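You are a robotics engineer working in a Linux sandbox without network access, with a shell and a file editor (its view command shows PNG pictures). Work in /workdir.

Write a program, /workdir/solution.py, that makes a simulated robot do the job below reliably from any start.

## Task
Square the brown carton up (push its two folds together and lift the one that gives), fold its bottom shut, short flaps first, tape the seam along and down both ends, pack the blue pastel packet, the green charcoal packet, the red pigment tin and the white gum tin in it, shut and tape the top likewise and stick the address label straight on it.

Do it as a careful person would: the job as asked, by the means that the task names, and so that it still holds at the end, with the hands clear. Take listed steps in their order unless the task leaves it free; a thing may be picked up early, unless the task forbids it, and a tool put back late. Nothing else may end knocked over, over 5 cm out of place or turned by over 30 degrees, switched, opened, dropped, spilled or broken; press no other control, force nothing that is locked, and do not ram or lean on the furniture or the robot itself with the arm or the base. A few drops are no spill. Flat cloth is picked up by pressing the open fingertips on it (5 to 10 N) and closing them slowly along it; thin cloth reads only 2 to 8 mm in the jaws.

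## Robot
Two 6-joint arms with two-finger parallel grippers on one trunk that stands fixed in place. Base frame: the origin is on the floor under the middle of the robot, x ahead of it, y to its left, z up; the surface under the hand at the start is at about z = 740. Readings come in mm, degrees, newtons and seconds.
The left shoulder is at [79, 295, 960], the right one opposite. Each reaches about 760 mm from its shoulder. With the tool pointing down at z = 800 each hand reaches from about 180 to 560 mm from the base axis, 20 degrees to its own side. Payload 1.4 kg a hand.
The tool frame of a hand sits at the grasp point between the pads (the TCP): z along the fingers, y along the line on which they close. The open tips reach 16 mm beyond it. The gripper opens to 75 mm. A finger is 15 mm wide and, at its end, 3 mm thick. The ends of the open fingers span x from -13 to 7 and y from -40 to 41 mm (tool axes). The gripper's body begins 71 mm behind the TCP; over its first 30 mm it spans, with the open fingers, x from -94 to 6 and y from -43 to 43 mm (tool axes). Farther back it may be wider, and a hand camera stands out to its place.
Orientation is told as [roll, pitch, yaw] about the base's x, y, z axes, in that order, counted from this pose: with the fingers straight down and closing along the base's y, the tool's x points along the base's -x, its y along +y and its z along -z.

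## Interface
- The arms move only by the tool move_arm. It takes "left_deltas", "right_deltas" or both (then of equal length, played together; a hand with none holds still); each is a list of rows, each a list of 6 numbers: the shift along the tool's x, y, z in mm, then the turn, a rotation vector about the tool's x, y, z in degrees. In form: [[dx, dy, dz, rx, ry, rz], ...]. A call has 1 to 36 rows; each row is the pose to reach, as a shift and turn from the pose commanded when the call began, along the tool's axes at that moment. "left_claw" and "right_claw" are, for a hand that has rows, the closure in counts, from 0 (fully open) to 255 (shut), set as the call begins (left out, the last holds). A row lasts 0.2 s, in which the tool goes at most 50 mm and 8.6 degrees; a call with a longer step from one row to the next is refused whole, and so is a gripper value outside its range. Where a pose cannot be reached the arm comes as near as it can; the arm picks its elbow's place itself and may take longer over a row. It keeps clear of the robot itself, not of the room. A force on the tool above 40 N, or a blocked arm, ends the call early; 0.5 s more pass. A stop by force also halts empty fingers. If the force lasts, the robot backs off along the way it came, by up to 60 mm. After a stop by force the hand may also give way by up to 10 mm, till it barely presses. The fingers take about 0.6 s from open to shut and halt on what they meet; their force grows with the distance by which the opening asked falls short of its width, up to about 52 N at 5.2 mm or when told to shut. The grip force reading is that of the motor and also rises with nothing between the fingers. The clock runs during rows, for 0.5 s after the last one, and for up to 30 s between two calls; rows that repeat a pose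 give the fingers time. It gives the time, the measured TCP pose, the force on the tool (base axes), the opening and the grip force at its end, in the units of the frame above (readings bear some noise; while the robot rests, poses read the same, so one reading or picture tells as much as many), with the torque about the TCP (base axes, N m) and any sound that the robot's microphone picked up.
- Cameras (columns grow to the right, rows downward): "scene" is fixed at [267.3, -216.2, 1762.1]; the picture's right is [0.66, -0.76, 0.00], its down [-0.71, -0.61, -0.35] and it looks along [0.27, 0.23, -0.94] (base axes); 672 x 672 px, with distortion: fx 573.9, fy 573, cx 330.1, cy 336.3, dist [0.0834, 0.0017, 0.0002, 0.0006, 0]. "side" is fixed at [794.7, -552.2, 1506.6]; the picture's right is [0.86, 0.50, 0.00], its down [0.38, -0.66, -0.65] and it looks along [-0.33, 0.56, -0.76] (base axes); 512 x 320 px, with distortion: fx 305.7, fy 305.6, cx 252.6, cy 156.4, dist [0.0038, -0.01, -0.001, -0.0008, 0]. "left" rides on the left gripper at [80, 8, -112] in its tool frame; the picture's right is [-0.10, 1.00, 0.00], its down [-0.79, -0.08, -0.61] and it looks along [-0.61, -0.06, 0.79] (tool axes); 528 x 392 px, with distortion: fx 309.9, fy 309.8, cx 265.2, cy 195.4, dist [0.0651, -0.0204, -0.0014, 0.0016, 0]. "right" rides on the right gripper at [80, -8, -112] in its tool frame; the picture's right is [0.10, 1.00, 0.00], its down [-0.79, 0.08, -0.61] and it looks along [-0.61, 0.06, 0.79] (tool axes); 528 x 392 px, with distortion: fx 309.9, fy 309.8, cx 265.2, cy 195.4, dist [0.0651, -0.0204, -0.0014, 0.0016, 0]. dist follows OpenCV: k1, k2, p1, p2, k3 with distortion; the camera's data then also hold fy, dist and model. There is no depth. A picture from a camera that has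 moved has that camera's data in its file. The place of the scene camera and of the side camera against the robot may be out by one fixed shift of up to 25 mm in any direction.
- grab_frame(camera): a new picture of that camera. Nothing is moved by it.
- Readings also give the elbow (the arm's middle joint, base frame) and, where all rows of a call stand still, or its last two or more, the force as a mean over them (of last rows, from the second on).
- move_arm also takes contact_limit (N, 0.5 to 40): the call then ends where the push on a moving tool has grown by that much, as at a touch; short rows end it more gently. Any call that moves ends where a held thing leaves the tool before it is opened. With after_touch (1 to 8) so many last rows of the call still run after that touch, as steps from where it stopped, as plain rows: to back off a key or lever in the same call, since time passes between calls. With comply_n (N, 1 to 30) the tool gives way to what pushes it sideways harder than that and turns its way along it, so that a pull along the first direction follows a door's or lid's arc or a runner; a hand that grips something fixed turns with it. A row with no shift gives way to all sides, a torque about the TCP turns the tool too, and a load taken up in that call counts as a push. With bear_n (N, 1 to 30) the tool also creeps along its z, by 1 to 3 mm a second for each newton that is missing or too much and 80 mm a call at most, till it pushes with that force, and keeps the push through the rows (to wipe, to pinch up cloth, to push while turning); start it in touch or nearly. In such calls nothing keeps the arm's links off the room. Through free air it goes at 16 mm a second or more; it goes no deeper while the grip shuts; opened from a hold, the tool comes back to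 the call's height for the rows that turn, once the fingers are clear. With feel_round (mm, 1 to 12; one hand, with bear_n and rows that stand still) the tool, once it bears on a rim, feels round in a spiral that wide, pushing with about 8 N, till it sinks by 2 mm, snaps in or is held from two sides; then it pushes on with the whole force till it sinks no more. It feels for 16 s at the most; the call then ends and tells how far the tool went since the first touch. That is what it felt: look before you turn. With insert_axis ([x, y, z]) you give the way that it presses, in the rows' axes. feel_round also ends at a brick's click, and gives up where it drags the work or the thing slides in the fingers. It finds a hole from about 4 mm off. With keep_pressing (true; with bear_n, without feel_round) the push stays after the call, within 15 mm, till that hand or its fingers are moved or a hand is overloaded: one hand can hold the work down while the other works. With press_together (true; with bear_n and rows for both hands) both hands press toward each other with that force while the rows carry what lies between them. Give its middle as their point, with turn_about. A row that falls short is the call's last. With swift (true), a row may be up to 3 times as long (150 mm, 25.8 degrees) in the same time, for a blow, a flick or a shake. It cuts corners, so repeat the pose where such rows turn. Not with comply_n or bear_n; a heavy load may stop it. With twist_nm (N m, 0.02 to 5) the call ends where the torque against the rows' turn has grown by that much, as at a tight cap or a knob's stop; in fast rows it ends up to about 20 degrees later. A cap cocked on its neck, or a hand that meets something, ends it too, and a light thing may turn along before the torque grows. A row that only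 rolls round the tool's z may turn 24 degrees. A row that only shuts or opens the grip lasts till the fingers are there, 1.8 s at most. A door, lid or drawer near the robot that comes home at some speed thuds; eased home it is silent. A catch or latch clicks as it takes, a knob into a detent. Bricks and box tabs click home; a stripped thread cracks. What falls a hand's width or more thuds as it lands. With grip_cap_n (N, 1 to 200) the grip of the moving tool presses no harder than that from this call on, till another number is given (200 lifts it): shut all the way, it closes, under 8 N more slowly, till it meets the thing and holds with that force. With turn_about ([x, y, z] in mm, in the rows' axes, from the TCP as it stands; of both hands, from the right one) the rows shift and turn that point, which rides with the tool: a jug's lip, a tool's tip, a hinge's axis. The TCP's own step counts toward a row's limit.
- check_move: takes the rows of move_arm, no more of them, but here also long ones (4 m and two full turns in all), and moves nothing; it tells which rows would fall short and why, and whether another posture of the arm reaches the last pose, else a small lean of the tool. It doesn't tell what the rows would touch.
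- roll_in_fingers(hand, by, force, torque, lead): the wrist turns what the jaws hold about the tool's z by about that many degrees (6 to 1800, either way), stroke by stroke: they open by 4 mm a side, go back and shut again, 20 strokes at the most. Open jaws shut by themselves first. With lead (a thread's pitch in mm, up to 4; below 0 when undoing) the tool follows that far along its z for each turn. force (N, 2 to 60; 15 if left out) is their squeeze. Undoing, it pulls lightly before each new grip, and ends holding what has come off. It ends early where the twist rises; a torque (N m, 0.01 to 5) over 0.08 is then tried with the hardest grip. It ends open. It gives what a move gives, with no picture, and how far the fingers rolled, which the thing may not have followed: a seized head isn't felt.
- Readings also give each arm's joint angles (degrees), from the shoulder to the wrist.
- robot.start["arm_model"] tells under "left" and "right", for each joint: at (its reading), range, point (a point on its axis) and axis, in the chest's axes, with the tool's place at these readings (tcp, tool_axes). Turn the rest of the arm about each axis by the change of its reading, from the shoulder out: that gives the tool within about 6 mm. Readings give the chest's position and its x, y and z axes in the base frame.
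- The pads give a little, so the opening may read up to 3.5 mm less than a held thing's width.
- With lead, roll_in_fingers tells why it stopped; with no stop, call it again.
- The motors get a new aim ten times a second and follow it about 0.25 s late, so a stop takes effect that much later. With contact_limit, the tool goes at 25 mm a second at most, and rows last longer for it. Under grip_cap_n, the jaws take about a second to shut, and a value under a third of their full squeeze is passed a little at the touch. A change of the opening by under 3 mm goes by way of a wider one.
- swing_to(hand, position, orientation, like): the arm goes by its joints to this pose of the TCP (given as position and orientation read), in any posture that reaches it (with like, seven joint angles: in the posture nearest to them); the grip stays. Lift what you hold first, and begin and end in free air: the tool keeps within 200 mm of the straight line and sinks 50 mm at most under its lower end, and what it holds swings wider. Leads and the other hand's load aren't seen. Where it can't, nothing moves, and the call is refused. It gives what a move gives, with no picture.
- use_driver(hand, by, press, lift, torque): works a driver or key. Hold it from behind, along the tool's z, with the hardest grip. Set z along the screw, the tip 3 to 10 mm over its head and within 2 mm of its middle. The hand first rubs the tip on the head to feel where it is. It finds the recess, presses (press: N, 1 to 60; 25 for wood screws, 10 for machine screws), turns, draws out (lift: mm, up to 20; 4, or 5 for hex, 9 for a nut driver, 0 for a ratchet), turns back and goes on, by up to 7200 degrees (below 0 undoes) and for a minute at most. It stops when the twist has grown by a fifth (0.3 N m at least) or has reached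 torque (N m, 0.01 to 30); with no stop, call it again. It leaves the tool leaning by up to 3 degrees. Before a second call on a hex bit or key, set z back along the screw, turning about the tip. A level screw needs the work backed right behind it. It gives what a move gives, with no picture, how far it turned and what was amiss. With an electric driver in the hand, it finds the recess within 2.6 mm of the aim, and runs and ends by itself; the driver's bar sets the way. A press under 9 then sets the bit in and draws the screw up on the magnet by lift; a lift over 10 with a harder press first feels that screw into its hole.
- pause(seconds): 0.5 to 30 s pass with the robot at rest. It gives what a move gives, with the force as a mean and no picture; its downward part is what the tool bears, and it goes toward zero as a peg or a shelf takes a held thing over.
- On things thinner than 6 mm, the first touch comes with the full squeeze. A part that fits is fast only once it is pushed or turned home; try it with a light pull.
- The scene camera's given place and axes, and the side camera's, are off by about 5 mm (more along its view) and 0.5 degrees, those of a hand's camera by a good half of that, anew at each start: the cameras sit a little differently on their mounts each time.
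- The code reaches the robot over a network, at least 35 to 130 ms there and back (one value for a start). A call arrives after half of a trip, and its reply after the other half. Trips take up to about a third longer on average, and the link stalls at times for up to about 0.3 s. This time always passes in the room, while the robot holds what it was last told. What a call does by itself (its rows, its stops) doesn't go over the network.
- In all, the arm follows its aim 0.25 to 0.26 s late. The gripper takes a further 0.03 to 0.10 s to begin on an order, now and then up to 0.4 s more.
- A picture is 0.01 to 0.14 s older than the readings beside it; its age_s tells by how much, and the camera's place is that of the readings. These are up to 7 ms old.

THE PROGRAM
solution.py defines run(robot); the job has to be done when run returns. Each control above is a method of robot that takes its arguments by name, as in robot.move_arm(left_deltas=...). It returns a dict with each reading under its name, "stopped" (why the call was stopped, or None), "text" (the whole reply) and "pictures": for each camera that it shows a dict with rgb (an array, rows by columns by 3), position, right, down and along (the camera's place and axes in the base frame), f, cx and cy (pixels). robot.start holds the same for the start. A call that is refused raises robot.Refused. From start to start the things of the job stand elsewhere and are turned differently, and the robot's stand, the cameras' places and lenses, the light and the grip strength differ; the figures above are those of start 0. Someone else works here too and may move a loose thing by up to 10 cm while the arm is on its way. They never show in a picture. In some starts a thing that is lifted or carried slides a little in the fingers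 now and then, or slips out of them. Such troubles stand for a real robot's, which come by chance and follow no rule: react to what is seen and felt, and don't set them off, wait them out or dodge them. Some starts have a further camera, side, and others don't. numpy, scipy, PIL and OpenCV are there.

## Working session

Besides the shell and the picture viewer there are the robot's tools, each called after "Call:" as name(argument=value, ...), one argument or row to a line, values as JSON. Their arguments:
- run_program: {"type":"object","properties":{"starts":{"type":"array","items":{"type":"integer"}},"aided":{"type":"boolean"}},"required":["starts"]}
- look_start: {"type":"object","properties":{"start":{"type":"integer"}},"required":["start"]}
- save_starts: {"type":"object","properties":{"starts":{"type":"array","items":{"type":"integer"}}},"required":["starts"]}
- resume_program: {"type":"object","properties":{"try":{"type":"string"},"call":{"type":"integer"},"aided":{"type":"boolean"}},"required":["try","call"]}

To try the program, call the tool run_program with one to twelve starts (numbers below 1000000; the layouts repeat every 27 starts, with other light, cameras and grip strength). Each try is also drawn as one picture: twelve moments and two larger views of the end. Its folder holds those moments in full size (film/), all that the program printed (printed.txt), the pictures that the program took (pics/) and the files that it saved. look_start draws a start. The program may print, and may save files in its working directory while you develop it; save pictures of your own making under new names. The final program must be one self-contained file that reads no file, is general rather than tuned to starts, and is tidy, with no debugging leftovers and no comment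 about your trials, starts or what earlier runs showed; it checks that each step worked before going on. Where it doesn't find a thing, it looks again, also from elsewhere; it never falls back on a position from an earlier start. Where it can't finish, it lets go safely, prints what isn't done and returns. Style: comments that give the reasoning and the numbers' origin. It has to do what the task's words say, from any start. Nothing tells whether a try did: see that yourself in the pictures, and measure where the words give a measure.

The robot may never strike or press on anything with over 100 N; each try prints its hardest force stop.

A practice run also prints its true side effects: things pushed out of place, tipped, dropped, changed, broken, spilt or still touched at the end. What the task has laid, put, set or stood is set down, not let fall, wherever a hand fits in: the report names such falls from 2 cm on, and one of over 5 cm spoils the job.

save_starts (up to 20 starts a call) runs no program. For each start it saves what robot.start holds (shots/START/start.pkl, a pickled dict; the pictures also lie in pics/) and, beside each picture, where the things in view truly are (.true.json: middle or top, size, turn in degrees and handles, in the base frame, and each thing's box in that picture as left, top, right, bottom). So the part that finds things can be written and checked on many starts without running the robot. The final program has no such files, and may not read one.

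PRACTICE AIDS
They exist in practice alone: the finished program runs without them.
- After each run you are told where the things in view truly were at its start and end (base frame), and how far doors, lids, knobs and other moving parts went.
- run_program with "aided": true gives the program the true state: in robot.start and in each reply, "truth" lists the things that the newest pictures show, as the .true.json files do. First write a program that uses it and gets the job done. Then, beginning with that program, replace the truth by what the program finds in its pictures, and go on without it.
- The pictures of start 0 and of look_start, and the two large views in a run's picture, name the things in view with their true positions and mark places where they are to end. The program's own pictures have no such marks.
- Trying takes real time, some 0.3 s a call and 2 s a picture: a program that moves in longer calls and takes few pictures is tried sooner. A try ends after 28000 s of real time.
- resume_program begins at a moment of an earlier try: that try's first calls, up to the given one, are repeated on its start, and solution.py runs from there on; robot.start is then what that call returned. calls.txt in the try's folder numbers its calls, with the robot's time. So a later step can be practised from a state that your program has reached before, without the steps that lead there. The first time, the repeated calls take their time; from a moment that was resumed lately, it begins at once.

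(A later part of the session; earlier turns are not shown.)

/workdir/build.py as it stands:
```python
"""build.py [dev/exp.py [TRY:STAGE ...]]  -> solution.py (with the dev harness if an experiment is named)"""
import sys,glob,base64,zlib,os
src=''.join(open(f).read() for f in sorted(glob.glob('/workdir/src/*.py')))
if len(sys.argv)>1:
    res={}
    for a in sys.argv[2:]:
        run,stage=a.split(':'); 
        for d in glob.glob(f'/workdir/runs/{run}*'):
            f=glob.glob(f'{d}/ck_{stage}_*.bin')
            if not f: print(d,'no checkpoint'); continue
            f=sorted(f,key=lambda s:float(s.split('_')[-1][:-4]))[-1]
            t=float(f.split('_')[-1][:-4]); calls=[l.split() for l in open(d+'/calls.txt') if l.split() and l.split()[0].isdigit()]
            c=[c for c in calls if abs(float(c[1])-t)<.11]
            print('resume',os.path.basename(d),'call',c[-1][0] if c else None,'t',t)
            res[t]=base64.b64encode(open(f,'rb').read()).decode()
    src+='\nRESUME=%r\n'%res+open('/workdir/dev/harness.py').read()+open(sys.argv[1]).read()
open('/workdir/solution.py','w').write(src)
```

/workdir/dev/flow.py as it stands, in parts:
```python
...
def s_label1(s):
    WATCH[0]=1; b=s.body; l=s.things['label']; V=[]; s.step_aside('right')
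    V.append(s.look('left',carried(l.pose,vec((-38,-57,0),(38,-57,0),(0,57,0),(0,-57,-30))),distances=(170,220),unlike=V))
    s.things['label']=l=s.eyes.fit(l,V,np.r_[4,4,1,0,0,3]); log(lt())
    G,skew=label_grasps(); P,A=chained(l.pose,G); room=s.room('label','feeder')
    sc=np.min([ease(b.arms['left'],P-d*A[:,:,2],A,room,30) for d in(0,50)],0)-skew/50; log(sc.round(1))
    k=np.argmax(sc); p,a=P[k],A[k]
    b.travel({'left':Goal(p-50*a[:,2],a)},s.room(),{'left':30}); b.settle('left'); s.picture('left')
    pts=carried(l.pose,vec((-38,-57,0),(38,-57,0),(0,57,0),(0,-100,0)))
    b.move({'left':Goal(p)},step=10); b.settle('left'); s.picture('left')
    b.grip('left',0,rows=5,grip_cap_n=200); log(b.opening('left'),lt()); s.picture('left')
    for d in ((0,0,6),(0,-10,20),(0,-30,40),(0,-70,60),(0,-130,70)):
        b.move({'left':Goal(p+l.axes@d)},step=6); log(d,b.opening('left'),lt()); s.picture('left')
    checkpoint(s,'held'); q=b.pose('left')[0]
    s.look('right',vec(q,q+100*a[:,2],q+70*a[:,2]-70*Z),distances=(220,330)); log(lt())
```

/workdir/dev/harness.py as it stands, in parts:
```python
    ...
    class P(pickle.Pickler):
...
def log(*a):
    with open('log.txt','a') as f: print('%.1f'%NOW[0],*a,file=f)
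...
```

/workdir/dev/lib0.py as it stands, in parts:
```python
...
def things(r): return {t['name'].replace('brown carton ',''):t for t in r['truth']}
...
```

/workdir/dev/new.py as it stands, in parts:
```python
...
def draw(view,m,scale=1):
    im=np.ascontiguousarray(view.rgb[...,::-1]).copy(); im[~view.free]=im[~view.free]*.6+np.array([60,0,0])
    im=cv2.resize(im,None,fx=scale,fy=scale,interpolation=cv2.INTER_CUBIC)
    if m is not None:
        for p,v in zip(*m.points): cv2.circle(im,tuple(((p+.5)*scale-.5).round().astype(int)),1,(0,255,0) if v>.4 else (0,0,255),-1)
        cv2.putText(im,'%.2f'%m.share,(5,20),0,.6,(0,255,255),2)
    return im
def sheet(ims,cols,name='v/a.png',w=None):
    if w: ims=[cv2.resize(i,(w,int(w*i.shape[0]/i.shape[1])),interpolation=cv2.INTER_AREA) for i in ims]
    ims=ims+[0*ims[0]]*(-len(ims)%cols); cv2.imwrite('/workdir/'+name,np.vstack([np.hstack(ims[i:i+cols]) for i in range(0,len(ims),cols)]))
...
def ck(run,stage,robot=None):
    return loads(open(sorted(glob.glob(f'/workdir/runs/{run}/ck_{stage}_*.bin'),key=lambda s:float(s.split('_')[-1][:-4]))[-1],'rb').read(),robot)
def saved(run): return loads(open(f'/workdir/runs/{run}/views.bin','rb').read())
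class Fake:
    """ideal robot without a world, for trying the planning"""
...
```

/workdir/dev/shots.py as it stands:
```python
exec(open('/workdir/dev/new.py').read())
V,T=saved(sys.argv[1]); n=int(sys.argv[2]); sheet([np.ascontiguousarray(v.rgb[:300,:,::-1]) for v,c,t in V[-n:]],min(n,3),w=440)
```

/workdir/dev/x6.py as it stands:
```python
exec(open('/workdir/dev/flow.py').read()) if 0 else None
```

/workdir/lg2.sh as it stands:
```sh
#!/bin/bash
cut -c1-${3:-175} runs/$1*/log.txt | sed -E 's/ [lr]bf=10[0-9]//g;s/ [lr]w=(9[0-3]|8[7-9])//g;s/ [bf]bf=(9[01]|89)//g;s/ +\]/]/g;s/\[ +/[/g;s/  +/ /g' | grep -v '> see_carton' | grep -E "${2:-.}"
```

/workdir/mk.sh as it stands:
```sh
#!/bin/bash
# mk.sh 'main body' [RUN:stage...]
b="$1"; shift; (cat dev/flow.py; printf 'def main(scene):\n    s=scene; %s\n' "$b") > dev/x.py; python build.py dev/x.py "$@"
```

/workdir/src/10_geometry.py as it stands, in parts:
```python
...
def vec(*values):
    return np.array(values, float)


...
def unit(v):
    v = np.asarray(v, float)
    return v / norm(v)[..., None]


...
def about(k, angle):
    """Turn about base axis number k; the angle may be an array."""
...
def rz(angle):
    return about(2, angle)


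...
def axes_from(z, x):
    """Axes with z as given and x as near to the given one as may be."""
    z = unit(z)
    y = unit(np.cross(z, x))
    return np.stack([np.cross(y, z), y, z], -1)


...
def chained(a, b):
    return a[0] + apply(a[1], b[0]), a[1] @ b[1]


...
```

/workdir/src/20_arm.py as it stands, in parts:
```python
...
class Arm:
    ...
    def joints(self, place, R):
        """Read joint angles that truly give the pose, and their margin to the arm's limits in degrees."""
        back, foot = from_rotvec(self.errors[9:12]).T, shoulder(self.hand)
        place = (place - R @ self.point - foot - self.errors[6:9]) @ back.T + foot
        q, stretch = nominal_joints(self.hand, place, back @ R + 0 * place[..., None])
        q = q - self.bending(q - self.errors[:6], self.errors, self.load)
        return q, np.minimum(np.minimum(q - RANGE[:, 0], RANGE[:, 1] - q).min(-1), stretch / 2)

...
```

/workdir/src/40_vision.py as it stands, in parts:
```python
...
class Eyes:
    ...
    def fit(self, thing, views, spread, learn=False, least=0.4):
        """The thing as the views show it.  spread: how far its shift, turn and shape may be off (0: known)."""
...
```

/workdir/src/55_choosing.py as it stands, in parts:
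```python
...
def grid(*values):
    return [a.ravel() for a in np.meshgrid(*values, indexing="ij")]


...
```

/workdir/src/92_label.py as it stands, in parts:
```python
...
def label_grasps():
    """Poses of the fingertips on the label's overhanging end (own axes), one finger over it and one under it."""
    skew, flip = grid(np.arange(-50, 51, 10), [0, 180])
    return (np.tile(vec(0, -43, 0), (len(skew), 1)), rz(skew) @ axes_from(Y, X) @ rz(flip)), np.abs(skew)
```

```bash
cd /workdir && tail -5 runs/054*/log.txt | cut -c1-250; cat > dev/l1.py <<'E'
exec(open('/workdir/dev/new.py').read())
s=ck('054_start0','survey',Fake(0)); l=s.things['label']; arm=s.body.arms['left']
G,skew=label_grasps(); P,A=chained(l.pose,G)
q,m=arm.joints(P-50*A[:,:,2],A); print(np.c_[q,m].round())
E
python dev/l1.py;  python dev/shots.py 054_start0 1
```

```text
59.0 survey | c 444,-96,747 hd -87 up -41,28,87 lw=2 rw=2
72.7 fit 1 share 0.00 [644.9 197.6 815. ] -85.6 moved [0. 0. 0.] 
72.7 ({'centre': [644.0, 208.0, 815.0], 'size': [76.0, 114.0, 0.0], 'yaw': -85.0, 'tilt': 0, 'foot_top_z': [814.0, 816.0]}, 0)
72.7 [-inf -inf -inf -inf -inf -inf -inf -inf -inf -inf -inf -inf -inf -inf -inf -1.6 -inf -1.6 -2.2 -1.6 -inf -inf]
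72.7 travel:1069 < s_label1:2340 < main:2349 < run:2231
[[ -14.   68.  109.  -87.   30.   89.    1.]
 [  -7.   65.  127. -103.   37.  -91.  -15.]
 [ -12.   66.  119.  -95.   42.   89.   -7.]
 [  -1.   65.  132. -108.   53.  -90.  -20.]
 [  -7.   65.  126. -102.   57.   90.  -14.]
 [   7.   65.  135. -111.   71.  -90.  -23.]
 [  -2.   65.  132. -107.   72.   90.  -19.]
 [  14.   65.  134. -110.   88.  -90.  -22.]
 [   6.   65.  134. -110.   90.   90.  -22.]
 [  21.   65.  131. -107.  105.  -90.  -19.]
 [  13.   65.  135. -110.  107.   90.  -22.]
 [  27.   65.  126. -101.  121.  -90.  -13.]
 [  20.   65.  132. -107.  125.   91.  -19.]
 [  31.   65.  118.  -94.  135.  -89.   -6.]
 [  26.   65.  127. -101.  140.   91.  -13.]
 [  34.   67.  108.  -85.  148.  -89.    3.]
 [  31.   65.  120.  -93.  155.   92.   -5.]
 [  35.   70.   97.  -75.  159.  -87.   13.]
 [  34.   66.  110.  -82.  168.   95.    6.]
 [  36.   74.   83.  -62.  170.  -84.    8.]
 [  35.   79.   55.   82.  177. -143.  -25.]
 [  35.   98.   14.  100.  177.   32.  -24.]]
```

View /workdir/v/a.png

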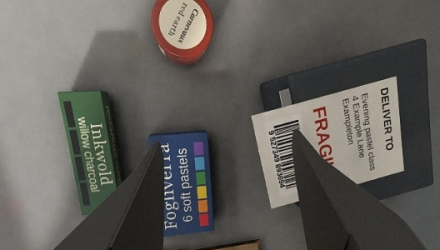

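```bash
cd /workdir && cat > src/92_label.py <<'E'


# ---------------------------------------------------------------- the label

def label_grasps():
    """Poses of the fingertips on the label's overhanging end (own axes), one finger over it and one under it."""
    skew, pitch, flip = grid(np.arange(-50, 51, 10), np.arange(10, 41, 5), [0, 180])
    axes = rz(skew) @ about(0, -pitch) @ axes_from(Y, X) @ rz(flip)
    return (np.tile(vec(0, -43, 0), (len(skew), 1)), axes), -np.abs(skew) / 30 - pitch / 20
E
python - <<'E'
p='/workdir/dev/flow.py'; s=open(p).read()
s=s.replace("0)-skew/50; log(sc.round(1))","0)+skew").replace("k=np.argmax(sc); p,a=P[k],A[k]","k=np.argmax(sc); p,a=P[k],A[k]; log(sc[k],G[1][k].T); u=unit(a[:,2]*(1,1,0))").replace("p-50*a[:,2]","p-45*u").replace("P-d*A[:,:,2]","P-d*unit(A[:,:,2]*(1,1,0))")
open(p,'w').write(s)
E
sed -n '/^class Eyes/,$p' src/40_vision.py; sed -n '/^class Match/,/^class Eyes/p' src/40_vision.py | head -90
```

```text
class Eyes:
    """Fits things to pictures, and with them the errors of both arms."""

    def __init__(self, arms):
        self.arms = arms
        self.cov = np.diag(np.tile(ERROR_SPREAD, 2) ** 2)

    def camera(self, view):
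        return self.arms[view.hand].camera(view.q, load=view.load)

    def fit(self, thing, views, spread, learn=False, least=0.4):
        """The thing as the views show it.  spread: how far its shift, turn and shape may be off (0: known)."""
        spread = np.asarray(spread, float)
        free = np.eye(len(spread))[spread > 0]
        n, m = len(ERRORS), len(free)
        prior = np.r_[self.arms["left"].errors, self.arms["right"].errors, np.zeros(m)]
        information = block_diag(np.linalg.inv(self.cov), np.diag(spread[spread > 0] ** -2))
        jitter = np.diag(np.r_[JITTER, np.zeros(m)] ** 2)

        def model(x):
            return [part for part in thing.changed(x @ free).parts() if part.colour]

        def expected(view, z):
            own = n * HANDS.index(view.hand)
            trials = z[own:own + n] + 0.01 * np.eye(n + 1, n, -1)
            places, axes = self.arms[view.hand].camera(view.q, trials, view.load)
            T = np.zeros((6 + m, len(z)))
            T[:6, own:own + n] = pose_step((places[0], axes[0]), (places[1:], axes[1:])).T / 0.01
            T[6:, 2 * n:] = np.eye(m)
            return (places[0], axes[0]), T

        def solve(matches, z):
            H, g = information.copy(), information @ (prior - z)
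            for k, match in matches.items():
                camera, T = expected(views[k], z)
                miss = np.r_[pose_step(match.camera, camera), z[2 * n:] - match.x]
                soften = np.linalg.inv(np.eye(6 + m) + match.H @ jitter)
                H += T.T @ soften @ match.H @ T
                g += T.T @ soften @ (match.g - match.H @ miss)
            cov = np.linalg.inv(H)
            return z + cov @ g, cov

        # Each view is matched with the help of those before it, then again with the help of all the others.
        # Any of the first few may lead, in case the leading one locks on to something else.
        best = None
        for lead in range(min(3, len(views))):
            matches, z, tried = {}, prior, {}
            for k in [*np.roll(range(len(views)), -lead)] * min(2, len(views)):
                matches.pop(k, None)
                z, cov = solve(matches, z)
                camera, T = expected(views[k], z)
                match = tried[k] = match_view(views[k], model, camera, z[2 * n:], T @ cov @ T.T + jitter)
                if match and match.share > least:
                    matches[k] = match
                    z = solve(matches, z)[0]
            votes = [match.points[1] for match in tried.values() if match]
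            share = np.concatenate(votes).mean() if matches else 0.0
            if best is None or share > best[0]:
                best = share, solve(matches, z), tried
            if len(matches) == len(votes) and share > least + 0.2:
                break
        share, (z, cov), tried = best
        found = thing.changed(z[2 * n:] @ free)
        found.share, found.spread, found.matches = share, np.sqrt(np.diag(cov)[2 * n:]) @ free, tried
        if learn and share > least + 0.15:
            self.arms["left"].errors, self.arms["right"].errors, self.cov = z[:n], z[n:2 * n], cov[:2 * n, :2 * n]
        return found
```

```bash
cd /workdir && sed -n '1,/^class Eyes/p' src/40_vision.py
```

```text
# ---------------------------------------------------------------- pictures

def finger_hulls(opening):
    """Convex pieces that cover the hand as its camera sees it (tool axes)."""
    # Distance from the tip, least x and thickness of a finger, read off the pictures.
    cuts = ((0, -6, 2), (26, -32, 7), (64, -75, 25), (90, -94, 27))
    hulls = []
    for s in (-1, 1):
        rings = [[(x, s * (opening / 2 + y), 16 - t) for x in (low, 7) for y in (0, thick)] for t, low, thick in cuts]
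        hulls += [vec(*a, *b) for a, b in zip(rings, rings[1:])]
    return hulls + [block(-94, 6, -50, 50, -85, -61).corners]


class View:
    """One picture of a hand camera, with the posture in which it was taken."""

    def __init__(self, picture, arm, q, opening, other_arm):
        self.hand, self.q, self.load = arm.hand, q, arm.load
        self.rgb = np.asarray(picture["rgb"])
        self.focal = vec(picture["f"], picture.get("fy", picture["f"]))
        self.centre = vec(picture["cx"], picture["cy"])
        self.dist = np.asarray(picture.get("dist", np.zeros(5)), float)
        self.size = vec(*self.rgb.shape[1::-1])
        hand_mask = np.zeros(self.rgb.shape[:2], np.uint8)
        for hull in finger_hulls(opening):
            cv2.fillConvexPoly(hand_mask, cv2.convexHull(self.project(MOUNT[arm.hand], hull)[0].astype(np.int32)), 1)
        hidden = cv2.dilate(hand_mask, np.ones((11, 11), np.uint8))
        if len(arm.held):
            outline = cv2.convexHull(self.project(MOUNT[arm.hand], arm.held[:, :3])[0].astype(np.int32))
            cv2.polylines(cv2.fillConvexPoly(hidden, outline, 1), [outline], True, 1, 24)
        for pixel, depth, radius in zip(*self.project(arm.camera(q), other_arm[0]), other_arm[1]):
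            if depth > radius + 5 and np.abs(pixel - self.centre).max() < 480:
                cv2.circle(hidden, tuple(pixel.astype(int).tolist()), int(self.focal[0] * (radius + 5) / depth), 1, -1)
        self.free = hidden == 0
        # The fingers are neutral grey, which gives the camera's colour cast.
        own = self.rgb[cv2.erode(hand_mask, np.ones((25, 25), np.uint8)) > 0].mean(0)
        self.image = cv2.GaussianBlur((self.rgb * own.mean() / own).astype(np.float32), (0, 0), 0.8)
        self.image = np.dstack([self.image, table_brightness(self.image, self.free)])

    def project(self, camera, points):
        """Pixels and depths of points."""
        p = (points - camera[0]) @ camera[1]
        depth = p[..., 2]
        x, y = (np.clip(p[..., k] / np.maximum(depth, 1), -1.6, 1.6) for k in (0, 1))
        k1, k2, p1, p2, k3 = self.dist
        r2 = np.minimum(x * x + y * y, 1.5)
        gain = 1 + r2 * (k1 + r2 * (k2 + r2 * k3))
        bent = (x * gain + 2 * p1 * x * y + p2 * (r2 + 2 * x * x), y * gain + 2 * p2 * x * y + p1 * (r2 + 2 * y * y))
        return np.stack(bent, -1) * self.focal + self.centre, depth

    def shows(self, pixels, depth):
        inside = (depth > 30) & (pixels > 3).all(-1) & (pixels < self.size - 4).all(-1)
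        i = np.clip(pixels, 0, self.size - 1).astype(int)
        return inside & self.free[i[..., 1], i[..., 0]]

    def sample(self, image, pixels):
        p = pixels.astype(np.float32)
        return cv2.remap(image, p[..., 0], p[..., 1], cv2.INTER_LINEAR, borderMode=cv2.BORDER_REPLICATE)


def ramp(value, zero, one):
    return np.clip((value - zero) / (one - zero), 0, 1)


# Brightness, red against blue, and green against both.  Of the logarithms, shade changes only the first.
OPPONENT = vec([1 / 3, 1 / 3, 1 / 3], [1, 0, -1], [-0.5, 1, -0.5]).T


def tones(rgb):
    return np.moveaxis(np.log(rgb + 10) @ OPPONENT, -1, 0)


def table_brightness(image, free):
    """How bright the grey table is, or would be, at each pixel; sunlight falls on parts of it."""
    light, warm, green = tones(image[::4, ::4])
    greyness = free[::4, ::4] / (0.005 + (warm + 0.04) ** 2 + green ** 2) + 1e-3
    level = np.median(light[greyness >= np.percentile(greyness, 92)])
    for _ in range(4):
        weight = greyness / (1 + ((light - level) / 0.2) ** 2) ** 2
        level = cv2.GaussianBlur(weight * light, (0, 0), 11) / cv2.GaussianBlur(weight, (0, 0), 11)
    return cv2.resize(level, image.shape[1::-1]).astype(np.float32)


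def likeness(colour, pixels):
    """How well pixels (red, green, blue, the table's brightness) suit a colour, from 0 to 1."""
    light, warm, green = tones(pixels[..., :3])
    light = light - pixels[..., 3]
    neutral = ramp(np.abs(warm - 0.05), 0.4, 0.3) * ramp(np.abs(green), 0.16, 0.1)
    return {"brown": ramp(warm, 0.15, 0.35) * ramp(green, -0.25, -0.12),
            "orange": ramp(warm, 0.55, 0.75),
            "red": ramp(warm, 0.3, 0.55) * ramp(green, -0.08, -0.2),
            "green": ramp(green, 0.05, 0.14) * ramp(warm, 0.25, 0.1),
            "blue": ramp(warm, -0.15, -0.35),
            "grey": ramp(np.abs(warm + 0.02), 0.2, 0.1) * ramp(np.abs(light), 0.5, 0.2),
            "pale": ramp(light, -0.7, -0.35) * neutral,
            "black": ramp(light, -0.3, -0.6) * neutral,
            "white": ramp(light, 0.03, 0.3) * neutral}[colour]


# ---------------------------------------------------------------- fitting a model to the edges in pictures

def edge_points(view, camera, parts, spacing):
    """Points on those edges of the parts that the view should show: part, own place, outward step."""
    found = []
    for k, (shape, pose, _) in enumerate(parts):
        eye = (camera[0] - pose[0]) @ pose[1]
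        facing = shape.normals @ eye > shape.offsets
        a, b = shape.corners[shape.edges[:, 0]], shape.corners[shape.edges[:, 1]]
        outline = facing[shape.edges[:, 2]] != facing[shape.edges[:, 3]]
        count = norm(np.cross(unit(a - eye), unit(b - eye))) * view.focal[0] / spacing
        for i in np.flatnonzero(outline & (count > 0.3) & (norm(b - a) > 4)):
            n = int(min(count[i], 40)) + 1
            own = a[i] + np.outer((np.arange(n) + 0.5) / n, b[i] - a[i])
            out = unit(np.cross(b[i] - a[i], a[i] - eye))
            out *= np.sign(out @ (a[i] - shape.middle))
            found.append(np.c_[np.full(n, k), own, np.tile(out, (n, 1)), np.tile(unit(b[i] - a[i]), (n, 1))])
    found = np.vstack(found or [np.zeros((0, 10))])
    index, own, out, along = found[:, 0].astype(int), found[:, 1:4], found[:, 4:7], found[:, 7:]
    keep = view.shows(*view.project(camera, placed(parts, index, own)))
    # Left out too: edges that are hidden, and those where a part of the same colour carries on flush.
    beside = placed(parts, index, own + 1.5 * out)
    colours = np.array([part.colour for part in parts])[index, None]
    for shape, pose, colour in parts:
        behind = beside + np.where(colours == colour, 3, -3) * unit(beside - camera[0])
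        keep &= ~shape.hides((camera[0] - pose[0]) @ pose[1], (behind - pose[0]) @ pose[1])
    return index[keep], own[keep], out[keep], along[keep]


def placed(parts, index, own):
    places, axes = (np.array([part.pose[k] for part in parts]) for k in (0, 1))
    return places[index] + apply(axes[index], own)


def edge_candidates(view, pixels, normals, colours, reach):
    """Offsets along the normals and strengths (0 to 1) of the five best edges near each pixel."""
    steps = np.arange(-reach - 4, reach + 5.0)
    line = pixels[:, None] + steps[:, None] * normals[:, None]
    tangents = normals[:, None, ::-1] * vec(1, -1)
    samples = np.mean([view.sample(view.image, line + t * tangents) for t in (-3, -1, 1, 3)], 0)
    rgb = samples[..., :3]
    slope = norm((rgb[:, 4:-2] - rgb[:, 2:-4]) @ OPPONENT * vec(1, 1.5, 2))
    here, before, after = slope[:, 1:-1], slope[:, :-2], slope[:, 2:]
    # A step of a tenth of the brightness counts as half an edge; of white things, which glare, half as much.
    faint = np.where(colours == "white", 0.05, 0.1)[:, None] * (rgb[:, 4:-4].mean(-1) + 15)
    strength = (here >= before) * (here > after) * here ** 2 / (here ** 2 + faint ** 2)
    strength *= view.shows(line[:, 4:-4], np.inf)
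    for colour in set(colours):
        strength[colours == colour] *= 0.25 + 0.75 * likeness(colour, samples[colours == colour, 1:-7])
    offsets = steps[4:-4] + 0.5 * (before - after) / np.minimum(before - 2 * here + after, -1e-6)
    best = np.argsort(-strength * np.exp(-(steps[4:-4] / reach) ** 2 / 2), 1)[:, :5]
    return np.take_along_axis(offsets, best, 1).clip(-reach, reach), np.take_along_axis(strength, best, 1)


def best_match(J, offsets, strengths, mean, cov, tries):
    """The change of the unknowns that lays most points on edges.

    Robust least squares with a shrinking tolerance, begun from many draws of the prior.
    """
    information = np.linalg.inv(cov)
    draws = np.random.default_rng(0).standard_normal((tries, len(mean))) @ np.linalg.cholesky(cov).T
    change = np.vstack([0 * mean, mean + draws[1:]])
    spread = np.sqrt(np.median(((J @ cov) * J).sum(1))) if tries > 1 else 3
    products = (J[:, :, None] * J[:, None, :]).reshape(len(J), -1)
    for tolerance in np.geomspace(max(spread / 2, 2), 1.0, 9):
        miss = offsets - (change @ J.T)[..., None]
        votes = strengths / (1 + (miss / (2 * tolerance)) ** 2) ** 2
        pick = votes.argmax(-1)[..., None]
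        vote, miss = np.take_along_axis(votes, pick, -1)[..., 0], np.take_along_axis(miss, pick, -1)[..., 0]
        weight = vote / tolerance ** 2
        H = (weight @ products).reshape(len(change), len(mean), -1)
        g = (weight * miss) @ J + apply(H, change)
        change = np.linalg.solve(H + information, (g + information @ mean)[..., None])[..., 0]
    k = np.argmax(vote.sum(1) - 0.5 * (((change - mean) @ information) * (change - mean)).sum(1))
    return change[k], H[k], g[k], vote[k]


Match = namedtuple("Match", "camera x H g share points")


def match_view(view, model, camera, x, cov):
    """Fit camera pose and model to one picture, given their joint covariance.

    H and g hold what the picture says: a change d from the fitted values costs d H d - 2 g d.
    """
    prior_camera, prior_x, match = camera, x, None
    for tries in (60, 12, 1):
        parts = model(x)
        index, own, out, along = edge_points(view, camera, parts, 7)
        if len(index) < 10:
            return None
        points = placed(parts, index, own)
        pixels = view.project(camera, points)[0]
        tangents = unit(view.project(camera, placed(parts, index, own + 0.1 * along))[0] - pixels)
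        normals = tangents[:, ::-1] * vec(1, -1)
        normals *= np.sign(((view.project(camera, placed(parts, index, own + out))[0] - pixels) * normals).sum(1))[:, None]
        moved = [view.project(stepped(camera, step), points)[0] for step in 0.01 * np.eye(6)]
        moved += [view.project(camera, placed(model(x + step), index, own))[0] for step in 0.01 * np.eye(len(x))]
        J = ((np.array(moved) - pixels) * normals).sum(-1).T / 0.01
        spread = np.sqrt(np.percentile(((J @ cov) * J).sum(1), 80))
        reach = int({60: np.clip(2.5 * spread, 8, 90), 12: np.clip(spread / 2, 6, 16), 1: 5}[tries])
        colours = np.array([part.colour for part in parts])[index]
        mean = np.r_[pose_step(camera, prior_camera), prior_x - x]
        offsets, strengths = edge_candidates(view, pixels, normals, colours, reach)
        change, H, g, vote = best_match(J, offsets, strengths, mean, cov, tries if tries == 60 else 1)
        camera, x = stepped(camera, change[:6]), x + change[6:]
        match = Match(camera, x, H, g - H @ change, vote.mean(), (pixels + (J @ change)[:, None] * normals, vote))
    return match


class Thing:
    """A model at a pose; build(pose, shape) gives its parts, shape being its angles or other variable measures."""

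    def __init__(self, build, pose, shape=()):
        self.build, self.pose, self.shape = build, pose, np.array(shape, float)
        self.share = 0.0        # how much of its outline was found on edges when it was fitted
        self.spread = None      # how uncertain the fit left shift, turn and shape

    @property
    def place(self):
        return self.pose[0]

    @property
    def axes(self):
        return self.pose[1]

    def parts(self):
        return self.build(self.pose, self.shape)

    def changed(self, change):
        return Thing(self.build, (self.place + change[:3], from_rotvec(change[3:6]) @ self.axes), self.shape + change[6:])


# What the arm's error model leaves unexplained at the camera.
JITTER = vec(1, 1, 1, 0.2, 0.2, 0.2)


class Eyes:
```

```bash
cd /workdir && cat > dev/l1.py <<'E'
exec(open('/workdir/dev/new.py').read())
s=ck('054_start0','survey',Fake(0)); l=s.things['label']; V,T=saved('054_start0'); v=V[-1][0]
print(l.share,l.spread,l.place); ims=[]
for sp in ([4,4,1,0,0,3],[10,10,1,0,0,5]):
    f=s.eyes.fit(l,[v],sp); print(f.share,f.place,f.matches[0].share); ims.append(draw(v,f.matches[0]))
sheet(ims,2)
E
python dev/l1.py; grep fit runs/054*/log.txt | cut -c1-120
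```

```text
0.9786046808100233 [4.56 3.83 0.   0.   0.   0.45] [644.92 197.6  815.  ]
0.0 [644.92 197.6  815.  ] 0.35492250902080563
0.0 [644.92 197.6  815.  ] 0.35482160681246944
59.0 fit 18 share 0.82 [442.8 -12.8 740. ] -93.7 moved [-7.2 11.2  0. ] [2. 0. 0. 0. 0. 0. 0. 0. 0.]
59.0 fit 18 share 0.84 [ 616.9 -472.7  769. ] 9.1 moved [-5.1 11.3  0. ] 
59.0 fit 18 share 0.98 [644.9 197.6 815. ] -85.6 moved [-1.1 -2.4  0. ] 
59.0 fit 18 share 0.77 [523.3 174.7 740. ] 83.6 moved [ 1.3 -1.3  0. ] 
59.0 fit 18 share 0.79 [450.4 218.6 740. ] 83.9 moved [ 0.4 -1.4  0. ] 
59.0 fit 18 share 0.65 [551.  308.5 740. ] 0.0 moved [1.  0.5 0. ] 
59.0 fit 18 share 0.72 [678.4  75.7 740. ] 0.0 moved [ 4.4 -0.3  0. ] 
59.0 fit 18 share 0.82 [446.  -16.9 740. ] -94.1 moved [ 3.3 -4.1  0. ] [2. 0. 0. 0. 0. 0. 0. 0. 0.]
72.7 fit 1 share 0.00 [644.9 197.6 815. ] -85.6 moved [0. 0. 0.] 
```

View /workdir/v/a.png

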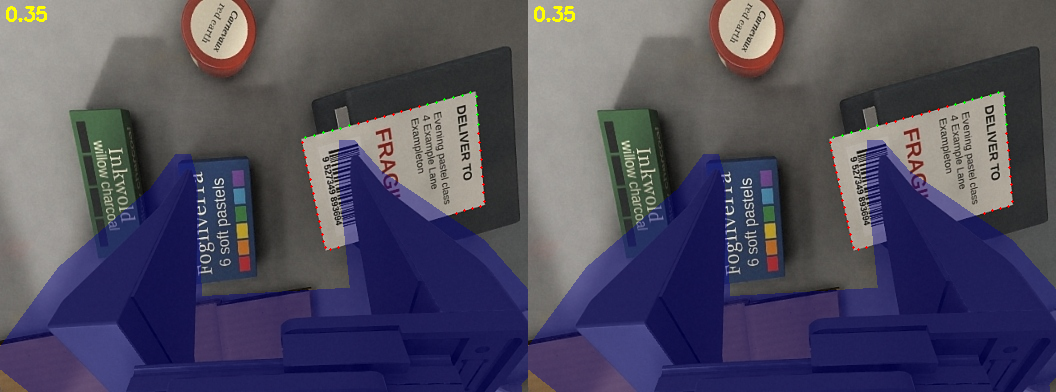

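```bash
cd /workdir && sed -i "s/s.things\['label'\]=l=s.eyes.fit(l,V/s.things['label']=l=s.eyes.fit(Thing(rigid((LABEL,'pale')),l.pose),V/" dev/flow.py && sed -i "s/s.things\['label'\]=l=s.eyes/l=s.eyes/" dev/flow.py && ./mk.sh "stages(s,FIRST[0]); s_label1(s)" 054:survey
```

```text
resume 054_start0 call 34 t 59.0
```

Call:
resume_program(
  try="054_start0",
  call=34,
  aided=true,
)

```text
start 0: the program ran to its end; ended at 89 s after 35 calls; force stops 0; side effects: parcel label is still touched; picture: runs/055_start0/film.png
truly, at the start (base frame, mm): brown carton middle [450.0, -11.0, 742.0], turned -94.0 degrees; blue pastel packet middle [522.0, 183.0, 752.0], turned 84.0 degrees; brown carton inside top [405.0, -9.0, 828.0], turned -94.0 degrees; green charcoal packet middle [449.0, 226.0, 751.0], turned -95.0 degrees; red pigment tin middle [548.0, 316.0, 761.0], turned -129.0 degrees; white gum tin middle [680.0, 86.0, 758.0], turned 86.0 degrees; address label middle [644.0, 208.0, 815.0], turned -85.0 degrees; brown carton front bottom flap middle [356.0, -5.0, 742.0], turned to 0.0 degrees (shut 90.0, open 0.0); brown carton back bottom flap middle [345.0, -175.0, 752.0], turned to 0.0 degrees (shut 90.0, open 0.0); brown carton left bottom flap middle [362.0, 29.0, 749.0], turned to 0.0 degrees (shut 90.0, open 0.0); brown carton back wall middle [439.0, -181.0, 752.0], turned to 178.0 degrees (shut 90.0, open 0.0); brown carton left wall middle [452.0, 24.0, 749.0], turned to 2.0 degrees (shut 90.0, open 0.0); brown carton front top flap middle [543.0, -17.0, 742.0], turned to 0.0 degrees (shut 90.0, open 0.0); brown carton left top flap middle [542.0, 18.0, 749.0], turned to 0.0 degrees (shut 90.0, open 0.0); brown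 carton back top flap middle [532.0, -187.0, 752.0], turned to 0.0 degrees (shut 90.0, open 0.0); label feeder middle [670.0, 210.0, 777.0], turned -85.0 degrees
truly, at the end (base frame, mm): brown carton middle [450.0, -11.0, 742.0], turned -94.0 degrees; blue pastel packet middle [522.0, 183.0, 752.0], turned 84.0 degrees; brown carton inside top [405.0, -9.0, 828.0], turned -94.0 degrees; green charcoal packet middle [449.0, 226.0, 751.0], turned -95.0 degrees; red pigment tin middle [548.0, 316.0, 761.0], turned -129.0 degrees; white gum tin middle [680.0, 86.0, 758.0], turned 86.0 degrees; address label middle [511.0, 199.0, 869.0], turned -84.0 degrees; brown carton left wall middle [452.0, 24.0, 749.0], turned to 2.0 degrees (shut 90.0, open 0.0); brown carton left bottom flap middle [362.0, 29.0, 749.0], turned to 0.0 degrees (shut 90.0, open 0.0); brown carton left top flap middle [542.0, 18.0, 749.0], turned to 0.0 degrees (shut 90.0, open 0.0); label feeder middle [670.0, 210.0, 777.0], turned -85.0 degrees; brown carton front bottom flap middle [356.0, -5.0, 742.0], turned to 0.0 degrees (shut 90.0, open 0.0); brown carton front top flap middle [543.0, -17.0, 742.0], turned to 0.0 degrees (shut 90.0, open 0.0); brown carton back wall middle [439.0, -181.0, 752.0], turned to 178.0 degrees (shut 90.0, open 0.0); brown carton back bottom flap middle [345.0, -175.0, 752.0], turned to 0.0 degrees (shut 90.0, open 0.0); brown carton back top flap middle [532.0, -187.0, 752.0], turned to 0.0 degrees (shut 90.0, open 0.0)
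truly, parts that move: brown carton front bottom flap turns from 90 (shut) to 0 (open) degrees: 0 at the start, 0 to 0 on the way, 0 at the end; brown carton back bottom flap turns from 90 (shut) to 0 (open) degrees: 0 at the start, 0 to 0 on the way, 0 at the end; brown carton left bottom flap turns from 90 (shut) to 0 (open) degrees: 0 at the start, 0 to 0 on the way, 0 at the end; brown carton back wall turns from 90 (shut) to 0 (open) degrees: 178 at the start, 178 to 178 on the way, 178 at the end; brown carton left wall turns from 90 (shut) to 0 (open) degrees: 2 at the start, 2 to 2 on the way, 2 at the end; brown carton front top flap turns from 90 (shut) to 0 (open) degrees: 0 at the start, 0 to 0 on the way, 0 at the end; brown carton left top flap turns from 90 (shut) to 0 (open) degrees: 0 at the start, 0 to 0 on the way, 0 at the end; brown carton back top flap turns from 90 (shut) to 0 (open) degrees: 0 at the start, 0 to 0 on the way, 0 at the end
```

```bash
cd /workdir && cat runs/055*/printed.txt; ./lg2.sh 055 . 220 | sed 's/ | c .*//'; rm -f v/a.png; python dev/shots.py 055_start0 9
```

```text
62.2 fit 1 share 0.97 [645.7 197.9 815.] -85.5 moved [0.8 0.3 0.] 
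62.2 ({'centre': [644.0, 208.0, 815.0], 'size': [76.0, 114.0, 0.0], 'yaw': -85.0, 'tilt': 0, 'foot_top_z': [814.0, 816.0]}, 0)
62.2 -0.75 [[-1. -0. -0.]
 [-0. 0.3 1.]
 [0. 1. -0.3]]
67.2 L 600,193,811 e -3,-2,-4 F 5,0,-2
72.3 0.2 ({'centre': [644.0, 208.0, 820.0], 'size': [76.0, 114.0, 0.0], 'yaw': -85.0, 'tilt': 1, 'foot_top_z': [815.0, 826.0]}, 0)
73.4 L 605,195,824 e 2,0,3 F -2,1,0
73.4 (0, 0, 6) 0.2 ({'centre': [644.0, 208.0, 822.0], 'size': [76.0, 114.0, 0.0], 'yaw': -85.0, 'tilt': 4, 'foot_top_z': [815.0, 828.0]}, 0)
74.8 L 594,198,832 e 1,4,-3 F -6,-1,1
74.8 (0, -10, 20) 0.2 ({'centre': [633.0, 213.0, 825.0], 'size': [76.0, 114.0, 0.0], 'yaw': -84.0, 'tilt': 11, 'foot_top_z': [815.0, 836.0]}, 0)
76.6 L 573,195,851 e 0,3,-4 F -5,0,0
76.6 (0, -30, 40) 0.2 ({'centre': [611.0, 212.0, 835.0], 'size': [76.0, 114.0, 0.0], 'yaw': -84.0, 'tilt': 23, 'foot_top_z': [815.0, 855.0]}, 0)
79.2 L 533,193,871 e 0,3,-4 F -5,0,0
79.2 (0, -70, 60) 0.2 ({'centre': [567.0, 208.0, 849.0], 'size': [76.0, 114.0, 0.0], 'yaw': -84.0, 'tilt': 32, 'foot_top_z': [822.0, 877.0]}, 0)
82.2 L 476,185,889 e 3,1,4 F -5,0,1
82.2 (0, -130, 70) 0.2 ({'centre': [511.0, 199.0, 869.0], 'size': [76.0, 114.0, 0.0], 'yaw': -84.0, 'tilt': 30, 'foot_top_z': [843.0, 894.0]}, 0)
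82.2 == checkpoint held
88.7 ({'centre': [511.0, 199.0, 869.0], 'size': [76.0, 114.0, 0.0], 'yaw': -84.0, 'tilt': 30, 'foot_top_z': [843.0, 894.0]}, 0)
```

View /workdir/v/a.png

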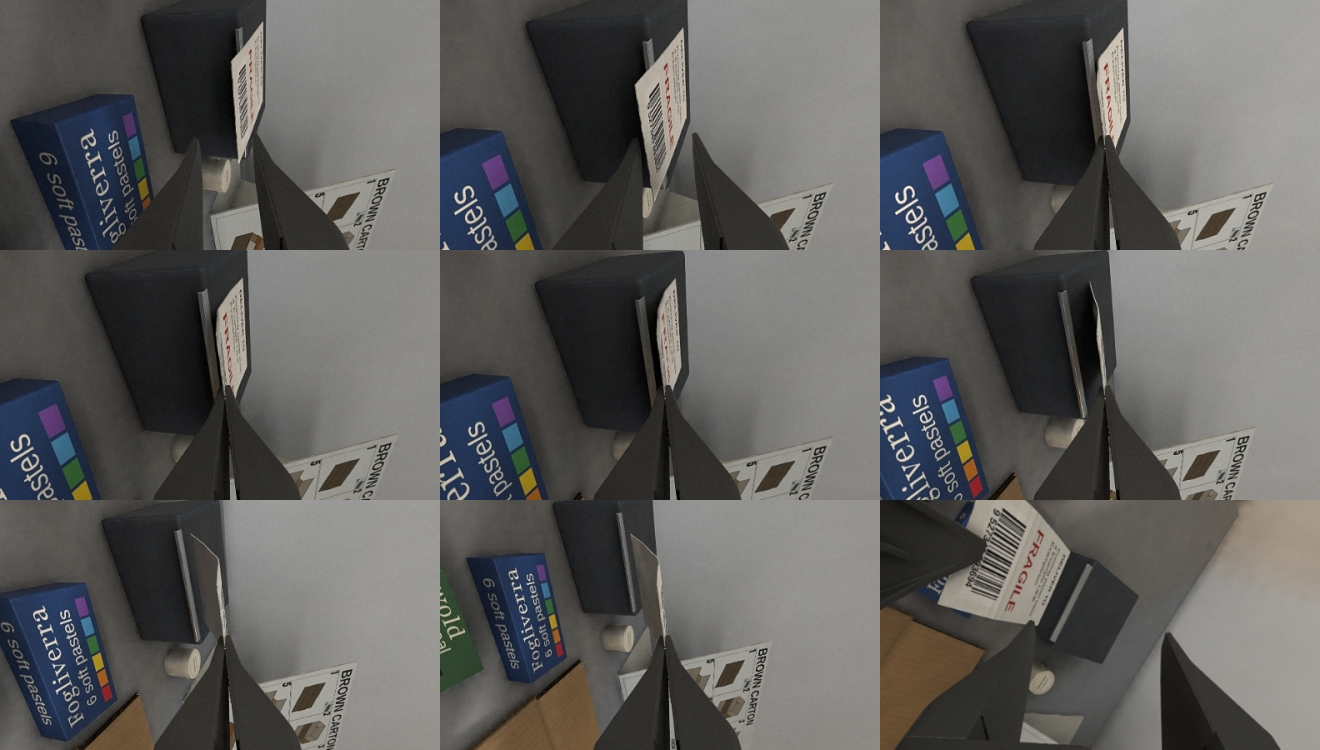

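```bash
cd /workdir && cat src/65_places* src/00_head* build.py; grep -n "feeder" src/*.py | cut -c1-120
```

```text
# ---------------------------------------------------------------- where to work

def free_plan(outlines, edges=(0, 1000)):
    """A function that tells how far points are from the convex hulls of the outlines and from the table's edges."""
    free = ((PLAN[..., 0] > edges[0]) & (PLAN[..., 1] < edges[1])).astype(np.uint8)
    for points in outlines:
        cv2.fillConvexPoly(free, cv2.convexHull(((points - PLAN[0, 0])[:, 1::-1] / CELL).round().astype(np.int32)), 0)
    distances = CELL * cv2.distanceTransform(free, cv2.DIST_L2, 5)

    def gap(points):
        cells = ((points - PLAN[0, 0])[..., :2] / CELL).round().astype(int).clip(0, np.array(free.shape) - 1)
        return distances[cells[..., 0], cells[..., 1]]
    return gap


def on_table(x, y, yaw):
    return np.stack(np.broadcast_arrays(x, y, TABLE), -1), rz(yaw)


def carried(pose, points):
    return pose[0][..., None, :] + points @ transposed(pose[1])


# The outline of the flat carton, and of that with room for a fingertip beside each fold.
FLAT_OUTLINE = vec(*[(x, y, 0) for x in np.linspace(-120, 290, 18) for y in (-137, 137)],
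                   *[(x, y, 0) for x in (-120, 290) for y in np.linspace(-137, 137, 12)])
SQUARING_OUTLINE = np.vstack([FLAT_OUTLINE, [(x, y, 0) for x in (-175, 325) for y in (-40, 0, 40)]])
FOOTPRINT = block(-124, 124, -89, 89, 0, 1).corners


def squaring_merit(scene, x, y, yaw):
    """How well the flat carton lies for both hands, and so that the right one can get at its bottom flaps after."""
    gap = free_plan([corners_of(part) for part in scene.parts("carton", *GOODS)])
    clear = gap(carried(on_table(x, y, yaw), SQUARING_OUTLINE)).min(-1)
    return (np.minimum(clear - 22, 0) / 10 + np.minimum(x - max(430, scene.edges[0] + 75), 0) / 25
            - ((x - 440) / 70) ** 2 - ((y + 70) / 75) ** 2 - ((yaw + 88) / 14) ** 2)


def choose_places(scene):
    """Where the carton is squared, folded and taped, and where the left hand can reach down into it."""
    x, y, yaw = grid(np.arange(380, 500, 6.0), np.arange(-160, 30, 8.0), np.arange(-100, -69, 3.0))
    k = np.argmax(squaring_merit(scene, x, y, yaw))
    scene.squaring_spot = on_table(x[k], y[k], yaw[k])
    scene.taping_spots = {"bottom": choose_taping_spot(scene, (0, 0)), "top": choose_taping_spot(scene, (90, 90))}
    # Pointing straight down, the left hand reaches 470 mm from its shoulder; its end wall lies 120 mm nearer.
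    x = max(390, scene.edges[0] + 92)
    scene.packing_spot, scene.folding_spot = (on_table(x, 300 - np.sqrt(max(0, reach ** 2 - (x - 60) ** 2)), -90)
                                              for reach in (450, 520))


def carton_zones(scene):
    """The parts of the table that the carton is going to pass over."""
    squaring = np.vstack([carried(pose, SQUARING_OUTLINE) for pose in (scene.squaring_spot, scene.things["carton"].pose)])
    spots = scene.folding_spot, scene.packing_spot, *scene.taping_spots.values()
    working = np.vstack([carried(pose, FOOTPRINT) for pose in spots])
    return [squaring, working] if scene.things["carton"].build is lying_carton_parts else [working]
"""Make up, pack, tape and label a carton with two soft arms and their hand cameras."""
import re
from collections import namedtuple
from copy import copy

import cv2
import numpy as np
from scipy.linalg import block_diag
from scipy.spatial.distance import cdist
from scipy.spatial.transform import Rotation
"""build.py [dev/exp.py [TRY:STAGE ...]]  -> solution.py (with the dev harness if an experiment is named)"""
import sys,glob,base64,zlib,os
src=''.join(open(f).read() for f in sorted(glob.glob('/workdir/src/*.py')))
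if len(sys.argv)>1:
    res={}
    for a in sys.argv[2:]:
        run,stage=a.split(':'); 
        for d in glob.glob(f'/workdir/runs/{run}*'):
            f=glob.glob(f'{d}/ck_{stage}_*.bin')
            if not f: print(d,'no checkpoint'); continue
            f=sorted(f,key=lambda s:float(s.split('_')[-1][:-4]))[-1]
            t=float(f.split('_')[-1][:-4]); calls=[l.split() for l in open(d+'/calls.txt') if l.split() and l.split()[0].isdigit()]
            c=[c for c in calls if abs(float(c[1])-t)<.11]
            print('resume',os.path.basename(d),'call',c[-1][0] if c else None,'t',t)
            res[t]=base64.b64encode(open(f,'rb').read()).decode()
    src+='\nRESUME=%r\n'%res+open('/workdir/dev/harness.py').read()+open(sys.argv[1]).read()
open('/workdir/solution.py','w').write(src)
src/35_things.py:61:# The label from its middle, and the feeder from the middle of its foot; y runs from the label's fre
src/35_things.py:64:feeder_parts = rigid((block(-58, 58, -50, 58, 0, 74), "black"), (block(-38, 38, -83, 31, 74.7, 75.3)
src/60_scene.py:165:    things["feeder"] = Thing(feeder_parts, chained(things["label"].pose, inverse(LABEL_ON_FEEDER)))
```

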